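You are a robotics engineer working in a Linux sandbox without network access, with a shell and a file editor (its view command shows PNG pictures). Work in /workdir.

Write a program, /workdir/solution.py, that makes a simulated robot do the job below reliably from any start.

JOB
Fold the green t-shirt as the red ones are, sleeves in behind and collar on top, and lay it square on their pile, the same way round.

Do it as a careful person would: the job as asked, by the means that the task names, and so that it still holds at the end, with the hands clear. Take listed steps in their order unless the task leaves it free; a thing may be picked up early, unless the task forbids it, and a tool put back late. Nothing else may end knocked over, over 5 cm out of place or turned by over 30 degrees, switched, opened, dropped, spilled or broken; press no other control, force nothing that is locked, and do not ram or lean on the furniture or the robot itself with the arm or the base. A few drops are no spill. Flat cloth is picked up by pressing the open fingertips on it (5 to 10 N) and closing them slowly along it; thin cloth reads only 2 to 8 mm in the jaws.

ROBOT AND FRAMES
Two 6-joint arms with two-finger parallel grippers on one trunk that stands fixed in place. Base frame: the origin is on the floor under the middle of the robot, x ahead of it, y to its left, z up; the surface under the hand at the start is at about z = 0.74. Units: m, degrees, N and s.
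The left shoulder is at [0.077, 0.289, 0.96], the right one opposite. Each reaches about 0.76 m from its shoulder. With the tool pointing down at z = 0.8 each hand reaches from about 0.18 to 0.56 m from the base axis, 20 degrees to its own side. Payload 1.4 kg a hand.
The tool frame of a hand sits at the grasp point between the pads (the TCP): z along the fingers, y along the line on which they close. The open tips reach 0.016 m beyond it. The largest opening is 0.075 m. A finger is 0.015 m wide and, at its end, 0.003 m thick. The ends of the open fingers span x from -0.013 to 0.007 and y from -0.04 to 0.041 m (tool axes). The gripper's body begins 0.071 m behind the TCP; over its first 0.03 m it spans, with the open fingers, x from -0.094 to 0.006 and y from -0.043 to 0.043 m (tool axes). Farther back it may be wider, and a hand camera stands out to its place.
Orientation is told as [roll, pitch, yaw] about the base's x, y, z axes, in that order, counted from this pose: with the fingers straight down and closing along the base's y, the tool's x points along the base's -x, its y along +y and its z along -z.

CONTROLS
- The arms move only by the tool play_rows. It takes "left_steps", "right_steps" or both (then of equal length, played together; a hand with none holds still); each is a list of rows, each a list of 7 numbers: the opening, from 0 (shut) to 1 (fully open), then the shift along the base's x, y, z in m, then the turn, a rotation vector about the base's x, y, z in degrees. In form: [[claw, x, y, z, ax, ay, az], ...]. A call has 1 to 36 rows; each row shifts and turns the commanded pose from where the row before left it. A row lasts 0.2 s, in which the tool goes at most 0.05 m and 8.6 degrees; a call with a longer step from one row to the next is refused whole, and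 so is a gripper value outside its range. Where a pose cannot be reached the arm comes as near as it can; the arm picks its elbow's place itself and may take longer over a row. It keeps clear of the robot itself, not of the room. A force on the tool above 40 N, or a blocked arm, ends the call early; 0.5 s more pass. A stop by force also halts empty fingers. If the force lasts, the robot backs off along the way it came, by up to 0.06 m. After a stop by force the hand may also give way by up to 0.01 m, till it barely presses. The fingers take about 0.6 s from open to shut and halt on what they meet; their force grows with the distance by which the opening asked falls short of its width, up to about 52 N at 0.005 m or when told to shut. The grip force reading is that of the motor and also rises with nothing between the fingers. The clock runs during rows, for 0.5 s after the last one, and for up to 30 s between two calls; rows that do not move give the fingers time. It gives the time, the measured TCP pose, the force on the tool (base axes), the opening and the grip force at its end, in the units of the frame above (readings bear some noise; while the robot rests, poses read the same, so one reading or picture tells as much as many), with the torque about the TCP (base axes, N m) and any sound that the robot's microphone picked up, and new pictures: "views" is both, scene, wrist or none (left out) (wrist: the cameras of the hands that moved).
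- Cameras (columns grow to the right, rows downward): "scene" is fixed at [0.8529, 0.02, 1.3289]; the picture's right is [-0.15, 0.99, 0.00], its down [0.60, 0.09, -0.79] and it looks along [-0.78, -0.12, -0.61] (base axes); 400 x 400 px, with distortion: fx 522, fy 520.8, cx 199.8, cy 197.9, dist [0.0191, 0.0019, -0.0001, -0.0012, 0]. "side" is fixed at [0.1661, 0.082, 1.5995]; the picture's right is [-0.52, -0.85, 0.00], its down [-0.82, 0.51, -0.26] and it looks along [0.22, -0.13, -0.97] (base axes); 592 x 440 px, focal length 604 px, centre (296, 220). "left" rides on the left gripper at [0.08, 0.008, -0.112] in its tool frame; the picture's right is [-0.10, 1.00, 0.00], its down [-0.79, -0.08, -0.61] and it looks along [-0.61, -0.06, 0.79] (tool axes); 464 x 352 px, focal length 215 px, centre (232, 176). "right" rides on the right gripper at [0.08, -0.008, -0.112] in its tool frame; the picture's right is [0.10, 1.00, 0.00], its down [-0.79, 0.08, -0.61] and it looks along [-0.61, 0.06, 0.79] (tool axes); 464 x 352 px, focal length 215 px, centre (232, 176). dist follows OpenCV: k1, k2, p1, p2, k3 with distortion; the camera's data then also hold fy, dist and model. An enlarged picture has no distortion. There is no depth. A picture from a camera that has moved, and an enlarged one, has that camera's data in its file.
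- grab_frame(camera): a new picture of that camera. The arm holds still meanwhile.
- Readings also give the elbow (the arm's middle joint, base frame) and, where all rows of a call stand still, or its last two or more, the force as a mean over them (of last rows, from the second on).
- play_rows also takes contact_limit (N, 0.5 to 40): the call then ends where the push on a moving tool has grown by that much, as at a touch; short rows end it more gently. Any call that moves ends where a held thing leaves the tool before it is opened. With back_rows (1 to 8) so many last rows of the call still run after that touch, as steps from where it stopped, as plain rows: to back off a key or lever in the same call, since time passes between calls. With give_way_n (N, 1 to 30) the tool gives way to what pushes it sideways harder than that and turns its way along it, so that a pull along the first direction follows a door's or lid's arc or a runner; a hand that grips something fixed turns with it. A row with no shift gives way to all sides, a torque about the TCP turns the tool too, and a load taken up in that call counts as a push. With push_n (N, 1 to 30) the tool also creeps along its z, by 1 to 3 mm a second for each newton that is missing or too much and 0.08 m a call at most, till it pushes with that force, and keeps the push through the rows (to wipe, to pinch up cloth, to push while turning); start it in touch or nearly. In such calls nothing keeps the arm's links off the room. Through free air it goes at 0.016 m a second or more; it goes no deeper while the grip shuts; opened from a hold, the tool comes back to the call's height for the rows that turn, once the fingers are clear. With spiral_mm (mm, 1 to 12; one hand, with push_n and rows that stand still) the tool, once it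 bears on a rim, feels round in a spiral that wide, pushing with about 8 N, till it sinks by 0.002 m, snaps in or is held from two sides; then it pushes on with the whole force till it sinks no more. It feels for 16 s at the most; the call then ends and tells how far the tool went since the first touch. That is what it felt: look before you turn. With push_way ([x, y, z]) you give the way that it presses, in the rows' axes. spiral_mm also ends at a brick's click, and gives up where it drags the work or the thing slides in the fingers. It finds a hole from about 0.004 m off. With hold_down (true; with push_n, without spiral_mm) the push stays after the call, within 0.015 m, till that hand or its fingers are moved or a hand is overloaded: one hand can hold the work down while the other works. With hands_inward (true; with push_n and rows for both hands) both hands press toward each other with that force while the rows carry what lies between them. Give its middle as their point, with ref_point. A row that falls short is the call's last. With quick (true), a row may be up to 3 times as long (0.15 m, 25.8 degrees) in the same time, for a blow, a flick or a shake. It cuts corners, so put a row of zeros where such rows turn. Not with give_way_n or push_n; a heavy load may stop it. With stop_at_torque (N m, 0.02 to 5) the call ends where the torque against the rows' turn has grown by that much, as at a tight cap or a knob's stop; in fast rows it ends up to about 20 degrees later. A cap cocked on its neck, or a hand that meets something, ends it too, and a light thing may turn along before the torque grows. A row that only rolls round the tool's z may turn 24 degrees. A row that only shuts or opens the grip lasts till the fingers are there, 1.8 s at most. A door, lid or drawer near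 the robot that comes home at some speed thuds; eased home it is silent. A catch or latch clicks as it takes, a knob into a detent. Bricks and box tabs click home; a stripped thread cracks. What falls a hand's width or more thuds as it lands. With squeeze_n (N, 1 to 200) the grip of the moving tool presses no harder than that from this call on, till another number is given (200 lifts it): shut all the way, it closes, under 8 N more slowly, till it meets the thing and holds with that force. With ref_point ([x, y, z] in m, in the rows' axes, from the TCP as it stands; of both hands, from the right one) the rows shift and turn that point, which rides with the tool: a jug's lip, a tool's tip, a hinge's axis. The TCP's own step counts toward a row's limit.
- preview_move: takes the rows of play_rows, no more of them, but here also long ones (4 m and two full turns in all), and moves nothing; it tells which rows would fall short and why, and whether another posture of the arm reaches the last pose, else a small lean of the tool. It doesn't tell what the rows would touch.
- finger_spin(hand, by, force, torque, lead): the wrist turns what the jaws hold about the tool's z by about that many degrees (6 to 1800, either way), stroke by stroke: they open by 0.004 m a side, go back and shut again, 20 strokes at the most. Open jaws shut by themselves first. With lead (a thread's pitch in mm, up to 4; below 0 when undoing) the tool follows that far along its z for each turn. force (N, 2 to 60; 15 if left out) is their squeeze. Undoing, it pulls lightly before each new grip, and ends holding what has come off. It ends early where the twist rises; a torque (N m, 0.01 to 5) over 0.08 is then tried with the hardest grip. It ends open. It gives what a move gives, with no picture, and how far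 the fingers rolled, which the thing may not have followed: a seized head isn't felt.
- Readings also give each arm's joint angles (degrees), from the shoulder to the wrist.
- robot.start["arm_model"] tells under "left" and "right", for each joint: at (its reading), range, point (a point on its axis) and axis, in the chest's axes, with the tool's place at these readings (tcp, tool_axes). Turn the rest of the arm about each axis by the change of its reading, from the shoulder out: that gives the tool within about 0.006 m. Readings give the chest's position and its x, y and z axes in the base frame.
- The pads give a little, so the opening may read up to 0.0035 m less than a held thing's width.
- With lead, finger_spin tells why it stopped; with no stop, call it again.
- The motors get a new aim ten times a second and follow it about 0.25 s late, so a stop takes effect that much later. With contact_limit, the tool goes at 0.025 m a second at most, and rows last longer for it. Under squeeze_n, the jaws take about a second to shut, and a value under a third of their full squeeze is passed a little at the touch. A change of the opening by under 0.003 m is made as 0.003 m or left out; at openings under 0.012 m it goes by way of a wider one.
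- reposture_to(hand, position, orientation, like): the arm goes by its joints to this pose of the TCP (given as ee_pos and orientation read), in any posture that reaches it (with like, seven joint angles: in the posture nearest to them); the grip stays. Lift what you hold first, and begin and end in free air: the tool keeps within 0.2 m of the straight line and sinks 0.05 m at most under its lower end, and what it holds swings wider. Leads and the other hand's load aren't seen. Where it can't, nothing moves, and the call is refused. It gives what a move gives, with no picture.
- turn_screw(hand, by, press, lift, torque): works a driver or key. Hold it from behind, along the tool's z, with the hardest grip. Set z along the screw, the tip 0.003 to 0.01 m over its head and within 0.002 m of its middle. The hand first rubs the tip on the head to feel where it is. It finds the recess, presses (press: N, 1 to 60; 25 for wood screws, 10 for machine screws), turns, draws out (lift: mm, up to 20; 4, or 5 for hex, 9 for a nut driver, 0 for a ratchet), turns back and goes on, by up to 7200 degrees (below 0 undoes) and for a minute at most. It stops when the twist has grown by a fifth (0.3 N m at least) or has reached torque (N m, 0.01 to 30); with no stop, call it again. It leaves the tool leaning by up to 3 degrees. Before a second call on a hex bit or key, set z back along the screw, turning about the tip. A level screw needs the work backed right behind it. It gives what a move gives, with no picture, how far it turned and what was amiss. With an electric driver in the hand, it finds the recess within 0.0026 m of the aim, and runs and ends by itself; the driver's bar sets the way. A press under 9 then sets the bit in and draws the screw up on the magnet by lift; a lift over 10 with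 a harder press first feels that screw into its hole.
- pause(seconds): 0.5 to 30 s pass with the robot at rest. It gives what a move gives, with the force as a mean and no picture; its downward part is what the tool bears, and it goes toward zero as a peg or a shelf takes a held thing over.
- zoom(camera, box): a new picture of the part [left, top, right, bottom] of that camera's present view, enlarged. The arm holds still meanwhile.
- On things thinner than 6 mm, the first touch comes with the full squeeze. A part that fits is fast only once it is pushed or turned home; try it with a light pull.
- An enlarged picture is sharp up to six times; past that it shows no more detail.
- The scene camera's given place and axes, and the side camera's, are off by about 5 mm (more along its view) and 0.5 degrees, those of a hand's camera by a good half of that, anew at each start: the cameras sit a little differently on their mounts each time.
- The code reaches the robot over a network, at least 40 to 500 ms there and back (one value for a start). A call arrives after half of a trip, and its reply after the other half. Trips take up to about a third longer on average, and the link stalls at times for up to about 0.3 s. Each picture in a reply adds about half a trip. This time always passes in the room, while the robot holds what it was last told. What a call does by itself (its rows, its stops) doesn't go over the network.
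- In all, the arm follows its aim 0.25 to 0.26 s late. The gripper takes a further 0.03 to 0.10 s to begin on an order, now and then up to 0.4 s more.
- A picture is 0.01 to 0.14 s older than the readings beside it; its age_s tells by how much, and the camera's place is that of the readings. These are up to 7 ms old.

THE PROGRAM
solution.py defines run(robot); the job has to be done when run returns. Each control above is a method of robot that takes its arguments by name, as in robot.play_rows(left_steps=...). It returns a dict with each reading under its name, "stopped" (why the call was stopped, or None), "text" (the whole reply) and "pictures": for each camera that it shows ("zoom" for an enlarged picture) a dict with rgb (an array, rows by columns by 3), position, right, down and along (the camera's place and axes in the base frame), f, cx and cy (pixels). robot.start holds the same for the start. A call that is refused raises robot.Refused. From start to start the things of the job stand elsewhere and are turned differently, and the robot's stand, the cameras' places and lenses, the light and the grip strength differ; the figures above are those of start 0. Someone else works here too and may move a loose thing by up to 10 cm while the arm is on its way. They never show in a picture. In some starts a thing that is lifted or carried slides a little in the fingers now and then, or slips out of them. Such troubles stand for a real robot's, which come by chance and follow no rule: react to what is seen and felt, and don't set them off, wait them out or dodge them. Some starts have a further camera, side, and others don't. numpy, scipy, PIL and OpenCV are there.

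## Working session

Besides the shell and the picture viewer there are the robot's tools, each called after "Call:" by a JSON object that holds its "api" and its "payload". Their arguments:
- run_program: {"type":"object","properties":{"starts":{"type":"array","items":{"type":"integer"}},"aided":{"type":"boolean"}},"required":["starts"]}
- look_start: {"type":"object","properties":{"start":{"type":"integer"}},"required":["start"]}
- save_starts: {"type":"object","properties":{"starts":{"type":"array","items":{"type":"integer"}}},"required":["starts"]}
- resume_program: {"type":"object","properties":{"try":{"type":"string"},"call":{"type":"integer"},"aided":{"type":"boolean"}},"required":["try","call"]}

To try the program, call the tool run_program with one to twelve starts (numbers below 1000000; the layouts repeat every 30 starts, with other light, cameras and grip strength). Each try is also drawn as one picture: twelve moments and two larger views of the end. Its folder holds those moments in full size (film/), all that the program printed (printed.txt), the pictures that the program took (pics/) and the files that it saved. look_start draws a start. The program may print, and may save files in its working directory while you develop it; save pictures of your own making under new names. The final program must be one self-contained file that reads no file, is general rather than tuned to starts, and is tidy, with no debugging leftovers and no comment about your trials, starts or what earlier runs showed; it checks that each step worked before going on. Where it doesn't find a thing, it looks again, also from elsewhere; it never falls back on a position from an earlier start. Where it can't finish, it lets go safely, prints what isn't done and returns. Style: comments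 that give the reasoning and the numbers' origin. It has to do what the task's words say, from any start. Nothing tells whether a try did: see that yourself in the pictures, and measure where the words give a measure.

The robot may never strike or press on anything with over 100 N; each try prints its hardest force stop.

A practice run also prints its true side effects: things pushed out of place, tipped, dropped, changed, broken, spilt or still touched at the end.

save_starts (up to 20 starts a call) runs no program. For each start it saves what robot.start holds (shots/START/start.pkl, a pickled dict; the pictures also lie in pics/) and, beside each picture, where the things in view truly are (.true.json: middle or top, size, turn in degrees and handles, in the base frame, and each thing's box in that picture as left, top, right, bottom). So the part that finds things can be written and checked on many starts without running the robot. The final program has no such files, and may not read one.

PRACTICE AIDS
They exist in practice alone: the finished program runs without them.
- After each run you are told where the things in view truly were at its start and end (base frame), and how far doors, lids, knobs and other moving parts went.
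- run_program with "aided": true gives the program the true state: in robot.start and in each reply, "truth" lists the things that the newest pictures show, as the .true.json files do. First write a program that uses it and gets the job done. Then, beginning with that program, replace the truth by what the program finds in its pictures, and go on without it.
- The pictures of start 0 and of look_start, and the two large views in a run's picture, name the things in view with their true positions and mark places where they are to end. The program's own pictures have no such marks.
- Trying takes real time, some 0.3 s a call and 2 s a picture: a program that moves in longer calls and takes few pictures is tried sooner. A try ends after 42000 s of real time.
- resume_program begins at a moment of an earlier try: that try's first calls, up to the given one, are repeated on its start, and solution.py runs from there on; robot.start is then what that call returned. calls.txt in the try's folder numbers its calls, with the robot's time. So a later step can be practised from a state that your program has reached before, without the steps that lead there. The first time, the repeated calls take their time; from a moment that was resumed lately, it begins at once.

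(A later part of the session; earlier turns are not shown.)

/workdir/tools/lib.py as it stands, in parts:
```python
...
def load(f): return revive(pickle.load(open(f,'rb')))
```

```bash
cd /workdir; cat src/d_see.py src/d_shirt.py
```

```text
# ---------------------------------------------------------------- seeing

def disc(radius):
    return cv2.getStructuringElement(cv2.MORPH_ELLIPSE, (2 * round(radius) + 1,) * 2)


def colours(view):
    """Green cloth, red cloth, wood and white print. The bounds lie midway between the
    log green/red of red cloth (-0.9), of wood (-0.25) and of green cloth (0.4)."""
    green_red, green_blue, light = chroma(view.rgb)
    green = (green_red > 0.05) & (green_blue > 0.16)
    red = (green_red < -0.58) & (green_blue < 0.25)
    wood = (green_red > -0.55) & (green_red <= 0.05) & (green_blue > 0.24) & (light > 3.6)
    white = (green_red > -0.3) & (green_blue < 0.16) & (light > 4.6)
    return np.dstack([green, red, wood, white]).astype(np.float32)


def patch(mask, grid, gap):
    """The largest piece of a mask, with gaps and holes (the print) closed."""
    mask = cv2.morphologyEx(mask.astype(np.uint8), cv2.MORPH_OPEN, disc(1))
    mask = cv2.morphologyEx(mask, cv2.MORPH_CLOSE, disc(gap / 2 / grid.step))
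    contours, _ = cv2.findContours(mask, cv2.RETR_EXTERNAL, cv2.CHAIN_APPROX_NONE)
    if not contours:
        return mask > 0, np.zeros((0, 2))
    contour = max(contours, key=cv2.contourArea)
    return cv2.fillPoly(np.zeros_like(mask), [contour], 1) > 0, grid.to_xy(contour[:, 0])


def even_outline(outline, step=0.005):
    """An outline smoothed and in even steps, with its outward normals."""
    closed = np.vstack([outline, outline[:1]])
    along = np.r_[0, np.cumsum(norm(np.diff(closed, axis=0)))]
    stops = np.arange(0, along[-1], step)
    points = gaussian_filter1d(np.c_[[np.interp(stops, along, x) for x in closed.T]].T, 0.8, axis=0, mode="wrap")
    normals = turned(unit(np.roll(points, -2, 0) - np.roll(points, 2, 0)), 90)
    return points, normals * np.sign(((points - points.mean(0)) * normals).sum())


class TopView:
    """Several pictures laid onto one level plane. Steep and near ones count most, as they
    misplace raised cloth least. Colours that are none of the known ones don't count."""

    def __init__(self, views, grid, z=TABLE + 0.003, slant=1.7):
        self.views, self.grid, self.z = views, grid, z
        votes, total = np.zeros(grid.shape + (4,), np.float32), np.zeros(grid.shape, np.float32)
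        for view in views:
            weight = view.sees(grid, slant, z) / ((0.2 + view.slant(grid)**2) * (view.C[2] - z))**2
            votes += view.warp(colours(view), grid, z) * weight[..., None]
            total += weight
        known = votes[..., :3].sum(2)
        self.seen = total > 0
        self.green, self.red, self.wood = np.moveaxis(votes[..., :3] > 0.5 * known[..., None] + 1e-6, -1, 0)
        self.white = votes[..., 3] > 0.5 * total + 1e-6
        amid = cv2.morphologyEx(self.green.astype(np.uint8), cv2.MORPH_CLOSE, disc(0.03 / grid.step)) > 0
        # Round the thick edge of the folded shirt the print runs out of sight, and leaves wide gaps.
        self.shirt, self.outline = patch(self.green | self.white & amid, grid, 0.045 if z > TABLE + 0.01 else 0.008)
        self.area = self.shirt.sum() * grid.step**2
        self.printed = (cv2.erode(self.shirt.astype(np.uint8), disc(0.012 / grid.step)) > 0) & (self.white | self.wood)
        self.rim, self.normals = even_outline(self.outline) if self.area > 0.001 else np.zeros((2, 0, 2))

    def unseen(self):
        """Points just outside the shirt's outline that no picture shows."""
        beyond = self.rim + 0.012 * self.normals
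        return beyond[~self.grid.look_up(self.seen, beyond)]

    def inward(self, tip):
        """The direction from a point of the outline into the cloth, and how much of the
        ground round that point is cloth: a half at an edge, a quarter at a corner."""
        cloth = self.grid.xy[self.shirt]
        near = cloth[norm(cloth - tip) < 0.045]
        return unit(near.mean(0) - tip), len(near) * self.grid.step**2 / (math.pi * 0.045**2)

    def creases(self, box):
        """The area of sharp dark lines inside the box, where one layer ends on another.
        The outermost 14 mm don't count, since a lower layer may stick out that far."""
        grid = Grid((self.rim.min(0) + self.rim.max(0)) / 2, np.ptp(self.rim, axis=0).max() / 2, 0.001)
        view = max(self.views, key=lambda v: (v.sees(grid, 1.7, self.z) / ((0.2 + v.slant(grid)**2) * (v.C[2] - self.z))**2).mean())
        green = (view.warp(colours(view)[..., 0], grid, self.z) > 0.9) & view.sees(grid, 3, self.z)
        light = view.warp(chroma(view.rgb)[2], grid, self.z)
        dark = cv2.morphologyEx(np.where(green, light, np.median(light[green])), cv2.MORPH_BLACKHAT, disc(10)) > 0.3
        plain = cv2.erode(grid.fill(self.outline), disc(14), borderValue=0) & cv2.erode(green.astype(np.uint8), disc(3))
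        return (dark * plain * grid.fill(box.corners())).sum() * grid.step**2

    def drift(self, view, xy):
        """How far from here a close view shows the cloth round xy, and what share
        of that neighbourhood still differs once this shift is allowed for."""
        near, wide = Grid(xy, 0.07, 0.002), Grid(xy, 0.11, 0.002)
        green, red, wood, _ = np.moveaxis(view.warp(colours(view), near, self.z), -1, 0)
        heed = view.sees(near, 2, self.z) * np.exp(-(norm(near.xy - xy) / 0.045)**2)
        heed = heed / (heed.sum() + 1)
        expected = cv2.GaussianBlur(self.grid.look_up(self.shirt, wide.xy).astype(np.float32), (0, 0), 1)
        differs = (heed * green).sum() + cv2.matchTemplate(expected, np.float32(heed * (red + wood - green)), cv2.TM_CCORR)
        shifts = Grid((0, 0), 0.04, 0.002).to_xy(np.dstack(np.meshgrid(np.arange(41), np.arange(41)))) * -1
        best = np.unravel_index((differs + 0.8 * norm(shifts)).argmin(), differs.shape)
        return shifts[best], differs[best]


class Box:
    """A rectangle on the table; `size` is along `yaw` and across it."""

    def __init__(self, centre, yaw, size):
        self.centre, self.yaw, self.size = np.asarray(centre, float), yaw, np.asarray(size, float)

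    def local(self, xy):
        return turned(np.asarray(xy)[..., :2] - self.centre, -self.yaw)

    def world(self, uv):
        return turned(uv, self.yaw) + self.centre

    def depth(self, xy):
        """How far inside the points lie; below 0 outside."""
        return (self.size / 2 - np.abs(self.local(xy))).min(-1)

    def corners(self):
        return self.world(np.array([[1, 1], [1, -1], [-1, -1], [-1, 1]]) * self.size / 2)


def area(box, step=0.06):
    """Points all over a Box."""
    u, v = (np.linspace(-side / 2, side / 2, int(side / step) + 2) for side in box.size)
    return box.world(np.dstack(np.meshgrid(u, v)).reshape(-1, 2))


def best_rectangle(score):
    """The corners (row, column) of the upright rectangle with the greatest sum; the second lies just outside."""
    sums, found = cv2.integral(score), []
    for top in range(len(score)):
        bands = sums[top:] - sums[top]
        gains = bands - np.minimum.accumulate(bands, axis=1)
        rows, right = np.unravel_index(gains.argmax(), gains.shape)
        found.append((gains[rows, right], (top, bands[rows, :right + 1].argmin()), (top + rows, right)))
    return np.array(max(found)[1:])


def find_table(views):
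    """The rectangle on which nearly all views agree to see wood or cloth. The floor and the walls may
    have a like colour, but lie off the table's plane, so that the views disagree and blur their edges."""
    grid = Grid((0.5, 0), 1.1, 0.008)
    votes, total = np.zeros(grid.shape, np.float32), np.zeros(grid.shape, np.float32)
    for view in views:
        seen = view.sees(grid, 3)
        votes += view.warp(colours(view)[..., :3].sum(2), grid) * seen
        total += seen
    middle, sure = (np.array(grid.shape) - 1) / 2, cv2.GaussianBlur(votes / (total + 1), (0, 0), 0.8)

    def upright(image, yaw):
        return cv2.warpAffine(image, cv2.getRotationMatrix2D(middle, -yaw, 1), grid.shape)

    # Turned the right way, the table's edges make sharp steps in the sums of the rows and the columns.
    yaw = max(np.arange(-45, 45, 0.5), key=lambda yaw: sum((np.diff(upright(sure, yaw).sum(axis))**4).sum() for axis in (0, 1)))
    score = cv2.morphologyEx(votes / (total + 0.01), cv2.MORPH_CLOSE, disc(3))
    # A corner of the table may lie under the robot's platform or out of sight, so that this counts less against it.
    hidden = (grid.xy[..., 0] < PLATFORM[0] + 0.04) & (np.abs(grid.xy[..., 1]) < PLATFORM[2] + 0.1) | (total == 0)
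    first, beyond = best_rectangle(upright(np.where(hidden, score.clip(0.72), score), yaw) - 0.85)
    return Box(grid.to_xy(middle) + turned(middle - (first + beyond - 1) / 2, yaw) * grid.step, yaw, (beyond - first) * grid.step)


def find_pile(views, grid, z):
    """The red pile as a Box whose yaw points to the collars, or None."""
    top = TopView(views, grid, z, 2.5)
    mask, outline = patch(top.red, grid, 0.03)
    if mask.sum() * grid.step**2 < 0.02:
        return None
    _, size, angle = cv2.minAreaRect(outline.astype(np.float32))
    pile = Box(outline.mean(0), angle + 90 * (size[1] > size[0]), (0, 0))
    # The outermost hundredth on each side is left out, as rounded corners and fringes lie there.
    low, high = np.percentile(pile.local(grid.xy[mask]), [1, 99], axis=0)
    pile = Box(pile.world((low + high) / 2), pile.yaw, (high - low) / 0.98)
    # The print is on the chest, below the collar, and runs on round the fold.
    printed = pile.local(grid.xy[(pile.depth(grid.xy) > 0.012) & mask & ~top.red])
    if len(printed) and printed[:, 0].mean() > 0:
        pile.yaw += 180
    pile.yaw = wrap(pile.yaw)
    return pile


# ---------------------------------------------------------------- the shirt's shape
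# The flat shirt, as measured in top views: u runs from the hem to the collar, v to the side.

HEM_CORNER = np.array([0, 0.152])
ARMPIT = np.array([0.252, 0.155])
CUFF = np.array([0.25, 0.198])
SLEEVE_TIP = np.array([0.335, 0.236])
SHOULDER_SEAM = np.array([0.392, 0.13])
COLLAR_TIP = np.array([0.428, 0.048])
NECK = np.array([0.412, 0])
PRINT = np.array([0.25, 0])
HALF_OUTLINE = [("hem", np.zeros(2)), ("side", HEM_CORNER), ("sleeve", ARMPIT), ("sleeve", CUFF), ("sleeve", SLEEVE_TIP),
                ("shoulder", SHOULDER_SEAM), ("neck", COLLAR_TIP), (None, NECK)]
FLAT = np.array([p for _, p in HALF_OUTLINE] + [p * [1, -1] for _, p in HALF_OUTLINE[-2:0:-1]])


def flat_rim():
    """Points 1 cm apart round the flat shirt, their outward normals and what they belong to."""
    points, normals, parts = [], [], []
    for side in (1, -1):
        for (part, a), (_, b) in zip(HALF_OUTLINE, HALF_OUTLINE[1:]):
            count = round(norm(b - a) / 0.01)
            points += [(a + (b - a) * (k + 0.5) / count) * [1, side] for k in range(count)]
            normals += [turned(unit(b - a), 90) * [1, side]] * count
            parts += [part + "+-"[side < 0]] * count
    return np.array(points), np.array(normals), np.array(parts)


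RIM, RIM_NORMALS, RIM_PARTS = flat_rim()


class Lie(Box):
    """A way in which the flat shirt may lie, fitted to as much of an outline as it explains.
    With `about`, a place on the shirt, only the rim near that place counts."""

    def __init__(self, centre, yaw, top, about=None):
        super().__init__(centre, yaw, (0, 0))
        self.top = top
        heed = np.ones(len(RIM)) if about is None else np.exp(-(norm(RIM - about) / 0.13)**2)
        for slack in (0.028, 0.021, 0.017, 0.014, 0.014, 0.014):
            rim, out = self.world(RIM), turned(RIM_NORMALS, self.yaw)
            apart = norm(rim[:, None] - top.rim) + 0.04 * (1 - out @ top.normals.T)
            self.fits = np.exp(-(apart.min(1) / slack)**2)
            pivot = heed @ rim / heed.sum()
            slopes = np.c_[out, (turned(rim - pivot, 90) * out).sum(1)]
            misses = ((top.rim[apart.argmin(1)] - rim) * out).sum(1)
            step = np.linalg.solve(slopes.T @ (slopes * (heed * self.fits)[:, None]) + np.diag([0.3, 0.3, 0.01]),
                                   slopes.T @ (misses * heed * self.fits))
            self.centre = pivot + step[:2] + turned(self.centre - pivot, math.degrees(step[2]))
            self.yaw = wrap(self.yaw + math.degrees(step[2]))
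        self.share = heed @ self.fits / heed.sum()
        # The length of rim that is found, less a charge for cloth outside the shirt's shape.
        beyond = (top.shirt & (top.grid.fill(self.world(FLAT)) == 0)).sum() * top.grid.step**2
        self.merit = 0.01 * self.fits.sum() - 12 * beyond

    def near(self, place):
        """The fit round one place. A pleat across the chest brings the two ends up to 9 cm closer."""
        slides = np.array([0, 0.03, 0.06, 0.09]) * np.sign(PRINT[0] - place[0])
        return max((Lie(self.world([slide, 0]), self.yaw, self.top, place) for slide in slides), key=lambda fit: fit.share)

    def shows(self, *parts):
        """How much of these parts' rim is found in the outline, from 0 to 1."""
        return self.fits[np.isin(RIM_PARTS, parts)].mean()

    def corner(self, place, outward, within):
        """The outline's outermost point near a corner of the shirt, or None."""
        rim = self.local(self.top.rim)
        near = np.flatnonzero(norm(rim - place) < within)
        return self.top.rim[near[(rim[near] @ outward).argmax()]] if len(near) else None

    def hem_corner(self, side):
        return self.corner(HEM_CORNER * [1, side], [-1, 0.6 * side], 0.09)

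    def sleeve_tip(self, side):
        return self.corner(SLEEVE_TIP * [1, side], [0.5, side], 0.1)

    def print_shows(self):
        """The area of print on the chest."""
        return (np.abs(self.local(self.top.grid.xy[self.top.printed]) - PRINT) < 0.11).all(1).sum() * self.top.grid.step**2


def find_lies(top):
    """The likely ways in which the shirt lies, best first. Each pair of a rim point and an
    outline point that face the same way votes for a place; the best are then refined."""
    points, normals = top.rim, top.normals
    corner, found = points.mean(0) - 0.6, []
    for yaw in range(0, 360, 6):
        i, j = np.nonzero(turned(RIM_NORMALS, yaw) @ normals.T > 0.94)
        cells = ((points[j] - turned(RIM[i], yaw) - corner) / 0.008).astype(int).clip(0, 149)
        votes = np.bincount(cells[:, 0] * 150 + cells[:, 1], minlength=150**2).reshape(150, 150)
        votes = cv2.GaussianBlur(votes.astype(np.float32), (0, 0), 1)
        found.append((votes.max(), corner + 0.008 * (np.array(divmod(votes.argmax(), 150)) + 0.5), yaw))
    peaks = [fit for k, fit in enumerate(found) if fit[0] >= max(found[k - 1][0], found[(k + 1) % 60][0])]
    lies = [Lie(centre, yaw, top) for _, centre, yaw in sorted(peaks, key=lambda fit: -fit[0])[:10]]
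    return sorted(lies, key=lambda lie: -lie.merit)
```

```bash
cd /workdir; cat src/e_work.py
```

```text
# ---------------------------------------------------------------- the work place

# Postures for the first look round: high, low and far, with the wrist turned
# each way, so that every joint's offset shows. They keep within 0.47 m of the
# robot's middle, since walls aren't known yet, and the hands 0.25 m apart.
LOOK_ROUND = np.array([
    [22, 10, 89, 79, 90, 6], [18, 24, 80, 70, 90, 30], [4, 10, 70, 85, 70, 100], [4, 30, 60, 86, 90, 110],
    [-10, 25, 70, 80, 65, 90], [-22, 8, 88, 82, 90, 35], [0, -11, 91, 80, 90, 0], [8, 40, 56, 60, 90, 0],
    [15, 22, 94, 60, 100, -35], [20, 10, 70, 85, 110, -70], [10, 20, 65, 85, 120, -90], [10, 30, 60, 86, 90, -110],
    [-15, 23, 76, 72, 90, -40], [20, 5, 88, 84, 90, 20]], float)
PRESS = 7           # N on the cloth, the middle of what the task names
HOVER = 0.08        # the fingertips travel this high, clear of a heap
OPENING = 0.4       # 30 mm, which gathers a small fold and not a bunch
UPRIGHT = (0, 0)
PILE_TOP = TABLE + 0.042
PILE_FACE = TABLE + 0.032    # the height at which the upper shirt is widest
# Ways to leave the cloth, row by row: the share of the drawing off, and the rise. The jaws open in the first two.
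LIFT_OFF = [(0, 0.001), (0, 0.002), (0.15, 0.004), (0.6, 0.012), (1, 0.035), (1, 0.07), (1, 0.11)]
STROKE = [(0, 0), (0, 0), (0.1, 0), (0.55, -0.002), (1, -0.002), (1.45, 0), (1.85, 0.006), (2.15, 0.03), (2.15, 0.07), (2.15, 0.11)]


class Outlooks:
    """The postures from which a hand can look at the table, to choose from."""

    def __init__(self, rig, hand, sample):
        self.rig, self.hand, shapes = rig, hand, []
        for out, z in itertools.product((0.2, 0.28, 0.36, 0.44, 0.52), (0.92, 0.99, 1.06, 1.13)):
            q = rig.reach(hand, at(SHOULDER[hand] + [out, 0, 0], z), 0)
            wrists = [(90, 0), (90, 45), (90, -45), (90, 90), (90, -90), (65, 90), (115, -90), (45, 90), (135, -90)]
            shapes += [np.r_[0, q[1:4], wrist] for wrist in wrists if q is not None]
        p0, R0 = forward(hand, sample.q)
        poses = [forward(hand, q) for q in shapes]
        C = np.array([p + R @ R0.T @ (sample.C - p0) for p, R in poses]) - SHOULDER[hand]
        R = np.array([R @ R0.T @ sample.R for _, R in poses])
        swings = np.arange(-90, 71, 10)
        self.q = np.vstack([np.add(shapes, [swing, 0, 0, 0, 0, 0]) for swing in swings])
        self.C = np.vstack([C @ rz(-SIDE[hand] * swing).T for swing in swings]) + SHOULDER[hand]
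        self.R = np.vstack([rz(-SIDE[hand] * swing) @ R for swing in swings])
        self.K = sample.K
        self.free = cv2.erode(cv2.fillPoly(np.ones_like(sample.free), [View.GRIPPER], 0), disc(14), borderValue=0)

    def best(self, xy, have, other):
        """The posture that adds most to how well the points are seen, and how well that is."""
        sight = np.c_[xy, np.full(len(xy), TABLE)] - self.C[:, None]
        h = sight @ self.R @ self.K.T
        u, v = np.moveaxis((h[..., :2] / np.maximum(h[..., 2:], 0.01)).astype(int), -1, 0)
        well = self.free[v.clip(0, len(self.free) - 1), u.clip(0, self.free.shape[1] - 1)] * (h[..., 2] > 0)
        well = np.maximum(have, well * (0.5 + 0.5 / (1 + 2 * (sight[..., :2]**2).sum(2) / sight[..., 2]**2)))
        travel = np.abs(self.q - self.rig.aim[self.hand]).max(1)
        for k in np.argsort(travel / 3000 - well.mean(1)):
            if self.rig.allowed(self.hand, self.q[k]) and gap({self.hand: self.q[k], OTHER[self.hand]: other}) > 0.1:
                return self.q[k], well[k]
        raise Trouble("no place to look from")


class Bench:
    """The robot at its table: looking, pinching and carrying."""

    def __init__(self, robot):
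        self.rig = Rig(robot)
        self.misses = 0     # pinches in a row that have failed

    def look_round(self):
        """Calibrates the arms and finds the table, the pile and the shirt."""
        rig = self.rig
        rig.reset(dict.fromkeys(HANDS, LOOK_ROUND[0]))
        views = []
        for q in LOOK_ROUND:
            rig.move({hand: [q] for hand in HANDS}, 0.45, dict.fromkeys(HANDS, OPENING), rest=1)
            views += [rig.view(hand) for hand in HANDS]
        count = rig.calibrate(views + [rig.view(name) for name in ("scene", "side") if name in rig.robot.start["pictures"]])
        # Pictures that are placed rightly share many hundreds of features.
        if count < 100:
            raise Trouble("the pictures don't fit together")
        self.size_up(views)
        # The look round keeps close to the robot, and may miss the table's end beyond the pile.
        self.outlooks = {hand: Outlooks(rig, hand, next(v for v in views if v.camera == hand)) for hand in HANDS}
        table, pile = self.table, self.pile
        beyond = Box(pile.centre, 0, (0.45, 0.55)) if pile else Box(table.centre, table.yaw, table.size + 0.3)
        views += self.views_of(area(beyond, 0.08), HANDS)
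        self.size_up(views)
        if self.pile is None:
            raise Trouble("the pile of red shirts is nowhere to be seen")
        corners = self.table.corners()
        low, high = np.maximum(corners.min(0) - 0.1, (-0.1, -0.95)), np.minimum(corners.max(0) + 0.1, (0.95, 0.8))
        self.grid = Grid((low + high) / 2, (high - low) / 2, 0.003)
        self.top = TopView(views, self.grid, slant=1)
        trace("room", count, rig.shift, vars(self.table), vars(self.pile), views=views, x=rig.calibration.x, table=self.table, pile=self.pile)

    def size_up(self, views):
        rig = self.rig
        self.table = find_table(views)
        self.pile = find_pile(views, Grid((0.5, 0), (0.6, 1), 0.004), PILE_FACE)
        rig.block, rig.walls = self.pile and (self.pile, PILE_TOP), []
        # A wall may stand at any side of the table but those which the parked arms are close to.
        arms = np.array([chain(hand, PARKED)[0][:, :2] for hand in HANDS])
        for k in range(4):
            normal = way(self.table.yaw + 90 * k)
            point = self.table.centre - normal * self.table.size[k % 2] / 2
            if ((arms - point) @ normal).min() > 0.2:
                rig.walls.append((point, normal))

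    def touch_table(self, hands):
        """Pictures leave the fingertips' height some millimetres in doubt; a touch settles it."""
        rig, spots = self.rig, {}
        xy = self.grid.xy[::8, ::8].reshape(-1, 2).astype(float)
        room = np.minimum(self.table.depth(xy), -self.pile.depth(xy))
        room = np.minimum(room, norm(xy - self.top.outline.mean(0)) - 0.17)
        for hand in hands:
            merit = np.minimum(room, 0.12) - 0.3 * norm(xy - SHOULDER[hand][:2] - [0.33, -0.08 * SIDE[hand]])
            for k in np.argsort(-merit)[:40:4]:
                grip = Grip(xy[k], heading(xy[k] - SHOULDER[hand][:2]), 30)
                found = self.plan({hand: grip}, {hand: [(at(xy[k], TABLE + HOVER), 0, UPRIGHT)]})
                if found and room[k] > 0.03:
                    spots.update(found)
                    break
        if len(spots) == 2 and gap({hand: spot.above(0) for hand, spot in spots.items()}) < 0.06:
            for hand in hands:
                self.touch_table([hand])
        elif spots:
            rig.travel({**self.idle(), **{hand: spot.above(HOVER) for hand, spot in spots.items()}})
            rig.move({hand: [spot.above(0.025)] for hand, spot in spots.items()})
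            rig.move({hand: [spot.above(-0.018)] for hand, spot in spots.items()}, 0.025, rest=1)
            for hand, spot in spots.items():
                miss = rig.tip(hand)[2] - rig.tip(hand, spot.above(0))[2]
                trace("touch", hand, spot.xy, spot.tilt, miss)
                rig.shift[hand][2] -= np.clip(miss, -0.015, 0.015)
            rig.move({hand: [spot.above(HOVER)] for hand, spot in spots.items()}, 0.35)

    def views_of(self, xy, hands):
        """Pictures from where the points xy are seen best."""
        rig, views, well = self.rig, [], np.zeros(len(xy))
        for _ in range(3):
            postures = dict(rig.aim, **{hand: PARKED for hand in hands})
            for hand in sorted(hands, key=lambda hand: norm(xy.mean(0) - SHOULDER[hand][:2])):
                postures[hand], well = self.outlooks[hand].best(xy, well, postures[OTHER[hand]])
            rig.travel({hand: postures[hand] for hand in hands}, dict.fromkeys(hands, OPENING), rest=1)
            views += [rig.view(hand) for hand in hands]
            if (well > 0).mean() > 0.95:
                break
        return views

    def look(self, xy, hands=HANDS, z=TABLE + 0.003, tag="look", whole=True):
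        """A top view of the shirt, which is expected about the points xy."""
        return self.take_in(self.views_of(xy[self.table.depth(xy) > -0.05], hands), z, tag, whole)

    def take_in(self, views, z, tag="look", whole=True):
        """Makes a top view at the height z. With `whole`, the hands go on to where the shirt's outline leaves their pictures."""
        top = TopView(views, self.grid, z)
        if whole and top.area < 0.005:
            views += self.views_of(area(self.table, 0.12), HANDS)
            top = TopView(views, self.grid, z)
        if whole and len(top.unseen()) > 4:
            views += self.views_of(np.vstack([top.unseen()[::3], top.rim[::12]]), HANDS)
            top = TopView(views, self.grid, z)
        trace(tag, len(views), round(top.area, 4), views=views, outline=top.outline, z=z, tips={h: self.rig.tip(h) for h in HANDS}, lines=[self.pile.corners()[[0, 1, 2, 3, 0]]])
        self.top = top
        return top

    def spots(self, hand, grip):
        """The ways in which a hand can stand for a grip, best first. The tilt is across the
        closing line, so that both tips lie on the cloth; beyond 40 degrees the camera would too."""
        out, found = heading(grip.xy - SHOULDER[hand][:2]), []
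        turns = np.linspace(-grip.stray, grip.stray, 2 * math.ceil(grip.stray / 15) + 1)
        for turn, half in itertools.product(turns, (-180, 0, 180)):
            yaw = out + wrap(grip.yaw + turn - out, 180) + half
            if abs(yaw - out) > grip.wrist or grip.tilt and abs(wrap(yaw - grip.yaw)) > 90:
                continue
            tilt, _ = self.rig.least_tilt(hand, at(grip.xy, grip.z + 0.02),
                                          lambda tilt: stance(yaw, tilt * way(yaw)), grip.tilt, 40)
            if tilt is not None:
                spot = Spot(self.rig, hand, grip, yaw, tilt + 2 * (tilt > grip.tilt), abs(turn) + tilt)
                found += [spot] * spot.possible()
        return sorted(found, key=lambda spot: spot.cost)

    def route(self, spot, stations):
        """Postures for stations, each a point, a turn since the pinch and a lean."""
        return [self.rig.reach(spot.hand, point, spot.yaw + turn, lean) for point, turn, lean in stations]

    def idle(self):
        """Where each arm waits while the other works: swung aside, unless it holds something."""
        rig, aside = self.rig, [PARKED - [swing, 0, 0, 0, 0, 0] for swing in (35, 20)]
        return {hand: rig.aim[hand] if rig.holds(hand) else next((q for q in aside if rig.allowed(hand, q)), PARKED)
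                for hand in HANDS}

    def plan(self, grips, stations):
        """Spots for the grips from which the hands can go through their stations, or None."""
        options = []
        for hand, grip in grips.items():
            if self.table.depth(grip.xy) < 0.012:
                return None
            options.append([])
            for spot in self.spots(hand, grip)[:14]:
                route = self.route(spot, stations[hand])
                if any(q is None for q in route):
                    continue
                point, turn, _ = stations[hand][-1]
                twist = max(0, abs(spot.yaw + turn - heading(point - SHOULDER[hand])) - WRIST_TURN)
                options[-1].append((spot.cost + grip.strict * twist, spot, [spot.above(HOVER), spot.above(0), *route]))
        for choice in sorted(itertools.product(*options), key=lambda choice: sum(cost for cost, _, _ in choice))[:80]:
            routes = {spot.hand: route for _, spot, route in choice}
            over = {**self.idle(), **{hand: route[0] for hand, route in routes.items()}}
            if gap(over) > CLEAR and self.rig.keep_clear(routes, over):
                return {spot.hand: spot for _, spot, _ in choice}
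        return None

    def hover(self, spots):
        """Goes over the spots and moves them to where the hands' own cameras now show the cloth."""
        rig = self.rig
        rig.travel({**self.idle(), **{hand: spot.above(HOVER) for hand, spot in spots.items()}},
                   {hand: spot.grip.opening for hand, spot in spots.items()}, rest=1)
        views = {hand: rig.view(hand) for hand in spots}
        drifts = {hand: self.top.drift(views[hand], spot.xy) for hand, spot in spots.items()}
        trace("hover", drifts, {h: rig.lag(h) for h in spots}, views=list(views.values()), marks=[s.xy for s in spots.values()], outline=self.top.outline)
        for hand, (shift, differs) in drifts.items():
            # With the hand far off its aim, the way down could end in a blow.
            if not rig.arrives(hand):
                raise Trouble("a hand doesn't get over the cloth")
            # From so close by, the edges of a thick fold or a heap seem some centimetres out of
            # place. If a second look from above found the cloth there again, that is the reason.
            thick, unlike = self.top.z > TABLE + 0.01, max(norm(shift) / 0.025, differs / 0.12)
            if unlike > 1 + 0.6 * thick + self.misses:
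                raise Miss("the cloth isn't where it was seen")
            if unlike < 1 and not thick:
                spots[hand] = spots[hand].moved(shift)

    def pinch(self, spots):
        """Presses the open fingertips on the cloth and closes them slowly along it."""
        rig, rows = self.rig, {}
        self.hover(spots)
        for hand, spot in spots.items():
            # The last steps are short, since a touch at more than 3 cm/s is a knock.
            rows[hand] = [spot.above(height) for height in (0.05, 0.028, 0.015, 0.007, 0.002, -0.002)]
            push = strain(hand, rows[hand][-1], [0, 0, -PRESS])
            rows[hand] += [rows[hand][-1] + share * push for share in [0.2, 0.5, *np.linspace(0.75, 1.1, 7)]]
        closing = np.r_[[1] * 9, 0.75, 0.5, 0.25, 0, 0, 0]
        rig.play(rows, {hand: closing * spot.grip.opening for hand, spot in spots.items()})
        trace("pinched", {h: (rig.tip(h), s.xy, round(s.yaw), float(s.tilt), float(rig.width(h))) for h, s in spots.items()})
        # Over 15 mm is more than all the shirt's layers, so that something else is in the jaws.
        if not all(spot.grip.least <= rig.width(hand) < 0.015 for hand, spot in spots.items()):
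            heights = (0, 0, 0.002, 0.006, 0.02, 0.05, HOVER)
            rig.play({hand: [spot.above(height) for height in heights] for hand, spot in spots.items()},
                     {hand: spot.grip.opening for hand, spot in spots.items()})
            raise Miss("the fingers missed the cloth")

    def carry(self, spots, stations, speed):
        self.rig.move({hand: self.route(spot, stations[hand]) for hand, spot in spots.items()}, speed)

    def let_go(self, spots, stations, away, stroking=()):
        """Opens at the last station, then draws the fingers off by `away` and up.
        Hands that are `stroking` first go on low, which draws the cloth flat."""
        ways = {hand: STROKE if hand in stroking else LIFT_OFF for hand in spots}
        rows, most = {}, max(map(len, ways.values()))
        for hand, spot in spots.items():
            point, turn, lean = stations[hand][-1]
            rows[hand] = [self.rig.aim[hand]]
            for share, rise in (ways[hand] + ways[hand][-1:] * most)[:most]:
                # The drawing off is given up where it would take the hand out of its room.
                fits = [q for q in self.route(spot, [(point + at(away * share * k, rise), turn, lean) for k in (1, 0)])
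                        if q is not None and np.abs(q - rows[hand][-1]).max() < 22]
                rows[hand].append(fits[0] if fits else rows[hand][-1])
        # The last two rows are left out if the rising hands would come too close to each other.
        lifts = [{hand: route[1:count + 1] for hand, route in rows.items()} for count in (most, most - 1, most - 2)]
        self.rig.play(next(filter(self.rig.keep_clear, lifts), lifts[-1]),
                      {hand: spot.grip.opening for hand, spot in spots.items()})
        if any(self.rig.tip(hand)[2] < stations[hand][-1][0][2] + 0.02 for hand in spots):
            self.stand_back()

    def stand_back(self):
        """Sets down whatever is held and parks both arms, however they were left.
        A move that is refused doesn't keep the others from being made."""
        rig = self.rig
        drops = {hand: min(0, TABLE + 0.09 - rig.tip(hand)[2]) for hand in HANDS if rig.holds(hand)}
        with suppress(rig.robot.Refused):
            if drops:
                rig.shove(drops)
        with suppress(rig.robot.Refused):
            rig.shove(dict.fromkeys(HANDS, 0.005), 0.6)
            rig.shove({hand: max(0, TABLE + 0.16 - rig.tip(hand)[2]) for hand in HANDS})
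        for hand in sorted(HANDS, key=lambda hand: -rig.tip(hand)[2]):
            with suppress(rig.robot.Refused):
                rig.reset({hand: PARKED})


class Grip:
    """A place to pinch, with the fingers closing across `yaw` or up to `stray` off that.
    `strict` says how bad it is if the wrist can't turn all the way with the cloth."""

    def __init__(self, xy, yaw, stray=90, z=TABLE, opening=OPENING, strict=0.5, tilt=0, least=0.001):
        self.xy, self.yaw, self.stray, self.z, self.opening, self.strict, self.tilt = xy, yaw, stray, z, opening, strict, tilt
        self.least = least
        self.wrist = 180 if tilt else WRIST_TURN + 5


class Spot:
    """A grip with the hand's stance over it."""

    def __init__(self, rig, hand, grip, yaw, tilt, cost):
        self.rig, self.hand, self.grip, self.xy, self.yaw, self.tilt, self.cost = rig, hand, grip, grip.xy, yaw, tilt, cost

    def above(self, height):
        """The posture with the tips' lower corner (10 mm off their middle) so high above the point."""
        p = at(self.xy, self.grip.z + height + 0.01 * math.sin(math.radians(self.tilt)))
        most = self.tilt if height <= 0.02 else self.tilt + 12
        return self.rig.least_tilt(self.hand, p, lambda tilt: stance(self.yaw, tilt * way(self.yaw)), self.tilt, most)[1]

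    def possible(self):
        return all(self.above(height) is not None for height in (0, -0.02, 0.02, 0.028, 0.05, HOVER))

    def moved(self, shift):
        """This spot shifted, as far as the arm can follow."""
        for share, more in itertools.product((1, 0.5), (0, 5)):
            spot = Spot(self.rig, self.hand, self.grip, self.yaw, self.tilt + more, self.cost)
            spot.xy = self.xy + share * shift
            if spot.possible():
                return spot
        return self
```

```bash
cd /workdir; cat /tmp/t53.py; cat tools/clean.py; cat tools/mk.sh; cat tools/ed.py; ls /tmp/*.py | tail -20
```

```text
exec(open('/workdir/tools/clean.py').read())
def items():
    for name,vs,site,pile,u in pickle.load(open('/workdir/data/half033.pkl','rb')):
        yield name,revive(vs),revive(site),revive(pile)
if __name__=='__main__':
  ims=[];names=[]
  for name,vs,site,pile in items():
    J=Job.__new__(Job);J.pile=pile;J.history=['over','half'];J.sites={'over':site};J.top=top=TopView(vs,Grid((.45,.1),.36,.003),TABLE+.015)
    b=J.bundle();g=Grid(top.rim.mean(0),.16,.0008);im=mosaic(vs,g,TABLE+.015);P=lambda p:np.round(g.to_px(p)).astype(np.int32)
    cv2.polylines(im,[P(top.rim)],True,(0,0,255),1)
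    if b: cv2.polylines(im,[P(b.corners())],True,(255,255,0),1);cv2.drawMarker(im,tuple(P(b.world(HITCH-b.size/2)).tolist()),(0,255,255),0,14,2)
    ims.append(im);names.append(name+(f' {b.yaw:.0f}' if b else ' none'))
  sheet(ims,'/workdir/v/a.png',5,380,names)
# calibrated views of a clean try (needs shots/START): looks(run,start) -> list of (number, [views])
exec(open('/workdir/tools/tops.py').read().split("if __name__")[0])
import json
def looks(run,s):
    d=f'/workdir/runs/{run}_start{s}/';st=pickle.load(open(f'/workdir/shots/{s}/start.pkl','rb'));mount={}
    for h in HANDS:
        p,R=forward(h,np.delete(st[h+'_joint angles'],2));c=st['pictures'][h]
        mount[h]=(R.T@(np.array(c['position'])-p),R.T@np.array([c['right'],c['down'],c['along']]).T)
    P=sorted((int(os.path.basename(f).split('_')[0]),os.path.basename(f).split('_')[1][:-4],f) for f in glob.glob(d+'pics/*.png'))
    P=[p for p in P if p[0]>0];groups=[]
    def view(cam,f):
        j=json.load(open(f[:-4]+'.json'));j['rgb']=cv2.imread(f)[...,::-1].copy();q=None
        if cam in HANDS:
            R=Rotation.from_matrix(np.array([j['right'],j['down'],j['along']]).T@mount[cam][1].T).as_matrix()
            q=inverse(cam,np.array(j['position'])-R@mount[cam][0],R)
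            if q is None: return None
        return View(cam,j,q)
    for n,cam,f in P:
        if groups and n-groups[-1][1]<=2 and (n-groups[-1][1]==1 or len(groups)<=14 and groups[-1][2].get('right') is None or len(groups)<=14 and cam=='right'): groups[-1][1]=n;groups[-1][2][cam]=f
        else: groups.append([n,n,{cam:f}])
    out=[(a,[v for v in (view(c,f) for c,f in g.items()) if v]) for a,b,g in groups]
    for _,vs in out:
        for v in vs:
            for w in vs:
                if w is not v and w.q is not None: v.hide(*body(w.camera,w.q))
    cal=Calibration();k=next(i for i,(_,vs) in enumerate(out) if any(v.q is None for v in vs))
    if os.path.exists(d+'cal.npy'): cal.x=np.load(d+'cal.npy')
    else:
        n=cal.fit([v for _,vs in out[:k+1] for v in vs]);np.save(d+'cal.npy',cal.x)
    for _,vs in out:
        for v in vs: cal.place(v)
    looks.cal,looks.start,looks.round=cal,st,[v for _,vs in out[:k+2] for v in vs if v.q is not None]
    return out[k+1:]
class Stub:
    def __init__(s,st): s.start=st
def job_for(run,s):
    L=looks(run,s);J=Job(Stub(looks.start));r=J.rig;r.calibration=looks.cal;r.shift={h:looks.cal.shift(h) for h in HANDS}
    r.aim={h:PARKED for h in HANDS};J.size_up(looks.round);J.bare_pile=J.pile
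    c=J.table.corners();lo,hi=np.maximum(c.min(0)-.1,(-.1,-.95)),np.minimum(c.max(0)+.1,(.95,.8));J.grid=Grid((lo+hi)/2,(hi-lo)/2,.003)
    J.sites={n:l.site(J.table,J.pile)[0] for n,l in LAYS.items()};J.outlooks=None
    return J,L
#!/bin/bash
# usage: mk.sh exp/file.py   (dev build: src/*.py + harness + experiment)
cd /workdir; (echo "import os;os.environ['OPENBLAS_NUM_THREADS']='1'"; cat src/*.py tools/dev.py "$@") > solution.py; python3 -c "import ast;ast.parse(open('solution.py').read())"; date
import re
A,C,D,S,W,F=['/workdir/src/'+n+'.py' for n in ('a_arm','c_rig','d_see','d_shirt','e_work','f_job')]
def sub(f,a,b,n=1):
    s=open(f).read();assert s.count(a)>=1,(f,a);assert n!=1 or s.count(a)==1,(f,a,s.count(a));open(f,'w').write(s.replace(a,b))
def between(f,a,b,new):
    s=open(f).read();i=s.index(a);j=s.index(b,i) if b else len(s);open(f,'w').write(s[:i]+new+s[j:])
/tmp/t56.py
/tmp/t6.py
/tmp/t60.py
/tmp/t61.py
/tmp/t62.py
/tmp/t63.py
/tmp/t64.py
/tmp/t65.py
/tmp/t66.py
/tmp/t7.py
/tmp/t70.py
/tmp/t71.py
/tmp/t72.py
/tmp/t73.py
/tmp/t8.py
/tmp/t80.py
/tmp/t9.py
/tmp/w.py
/tmp/w1.py
/tmp/w2.py
```

```bash
cd /workdir; python3 -c "
import pickle
d=pickle.load(open('data/rims.pkl','rb'))
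print(type(d),len(d)); print([ (type(x), getattr(x,'shape',x)) for x in d[0]]); 
import collections
print(collections.Counter(x[1] for x in d))
"; cat /tmp/t50.py; cat tools/cfin.py
```

```text
<class 'list'> 295
[(<class 'str'>, '321:217'), (<class 'str'>, 'half'), (<class 'numpy.ndarray'>, (150, 2)), (<class 'numpy.ndarray'>, (150, 2)), (<class 'float'>, 90.0)]
Counter({'strip': 92, 'half': 79, 'pile': 64, 'nudge': 48, 'across': 12})
exec(open('/workdir/tools/clean.py').read())
class Stop(Exception): pass
ims=[];names=[]
for s in sys.argv[2:]:
    J,L=job_for(sys.argv[1],s);print('==',s,'table',J.table.centre,J.table.yaw,J.table.size,'walls',[(p.round(2),n.round(1)) for p,n in J.rig.walls])
    half=None
    for n,vs in L:
        if max(v.C[2] for v in vs)<1.0: continue
        J.history=['over','half'];J.top=TopView(vs,J.grid,TABLE+.015)
        if .028<J.top.area<.05 and J.pile.depth(J.top.rim.mean(0))<-.1 and len(vs)==2:
            b=J.bundle()
            if b: half=(n,b,J.top);continue
        if half and vs[0].camera=='right' and len(vs)==1:
            t=TopView(vs,Grid(J.pile.centre,.28,.002),PILE_TOP+.013)
            if t.area<.002:
                p=find_pile(vs,Grid(J.pile.centre,.28,.002),PILE_FACE)
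                if p and p.size[0]>.21: J.pile=p
            elif t.area>.025:
                J.top=half[2];b=half[1];out={}
                def trace(tag,*a,**k):
                    if tag=='tow': out['tow']=a
                def pinch(sp): out['sp']=sp['right']
                def carry(sp,st,v): out['st']=st['right'];out['q']=J.route(sp['right'],st['right']);raise Stop
                J.pinch,J.carry=pinch,carry
                try: J.onto_pile(b)
                except Stop: pass
                J.top=t;J.history=['pile'];e=J.bundle()
                P=np.array([x[0] for x in out['st']]);hy=[]
                for q in out['q']:
                    R=J.rig.pose('right',q)[1];hy.append(wrap(heading(R[:2,1])-90,360))
                print(n,'half',b.centre,round(b.yaw),b.size,'tow',out['tow'],'spot',round(out['sp'].yaw),out['sp'].tilt,'turn',round(out['st'][-1][1]),'hand turn',round(wrap(hy[-1]-hy[0])),'last heading',round(heading(P[-1]-P[-3])),'| land',e and (J.pile.local(e.centre),round(wrap(e.yaw-J.pile.yaw),1),e.size))
                g=Grid(b.centre,.15,.0008);ims.append(mosaic(half[2].views,g,TABLE+.015));names.append(f'{s}:{half[0]}');half=None
sheet(ims,'/workdir/v/a.png',5,380,names)
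# usage: cfin.py RUN cols width starts...: calibrated end views of clean tries with the bare pile's outline, and the measures
exec(open('/workdir/tools/clean.py').read())
ims=[];names=[]
for s in sys.argv[4:]:
    L=looks(sys.argv[1],s);G=Grid((0.5,-0.4),(0.5,0.55),0.003);bare=None;ends=[]
    for n,vs in L:
        vs=[v for v in vs if v.camera=='right' and v.C[2]>1.0]
        if not vs: continue
        p=find_pile(vs,G,PILE_FACE)
        if p is not None and abs(p.size[0]-.222)<.02 and abs(p.size[1]-.187)<.015 and TopView(vs,Grid(p.centre,.13,.003),PILE_FACE,2.5).area<.002:
            bare=find_pile(vs,Grid(p.centre,.28,.002),PILE_FACE);ends=[]
        elif bare is not None: ends.append((n,vs[0]))
    last=[]
    for n,v in ends[::-1]:
        t=TopView([v],Grid(bare.centre,.2,.003),PILE_TOP+.013)
        if last and (last[-1][0]-n>6): break
        last.append((n,v))
    views=[v for n,v in last]
    J=Job.__new__(Job);J.pile=bare;J.history=['pile'];J.top=top=TopView(views,Grid(bare.centre,.3,.003),PILE_TOP+.013);J.site=lambda:bare
    b=J.bundle();g=Grid(bare.centre,(0.17,0.16),0.0007)
    im=mosaic(views,g,PILE_TOP+.011);im=np.clip((im/255.)**0.75*270,0,255).astype(np.uint8)
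    true=Box(bare.world(SEAT),bare.yaw,FOLDED)
    cv2.polylines(im,[np.round(g.to_px(true.corners())).astype(np.int32)],True,(255,0,255),1)
    if b is not None:
        cv2.polylines(im,[np.round(g.to_px(b.corners())).astype(np.int32)],True,(255,255,0),1)
        r=true.local(top.rim)
        print(s,[n for n,_ in last],'pile',bare.centre,round(bare.yaw,1),'| off',true.local(b.centre),round(wrap(b.yaw-bare.yaw),1),'size',b.size,'askew',J.askew(b).max().round(3),'out',-b.depth(top.rim).min().round(3),'past pile',np.r_[r.max(0),-r.min(0)]-np.tile(FOLDED/2,2),J.fault(b))
    ims.append(im);names.append(s)
sheet(ims,'/workdir/v/a.png',int(sys.argv[2]),int(sys.argv[3]),names)
```

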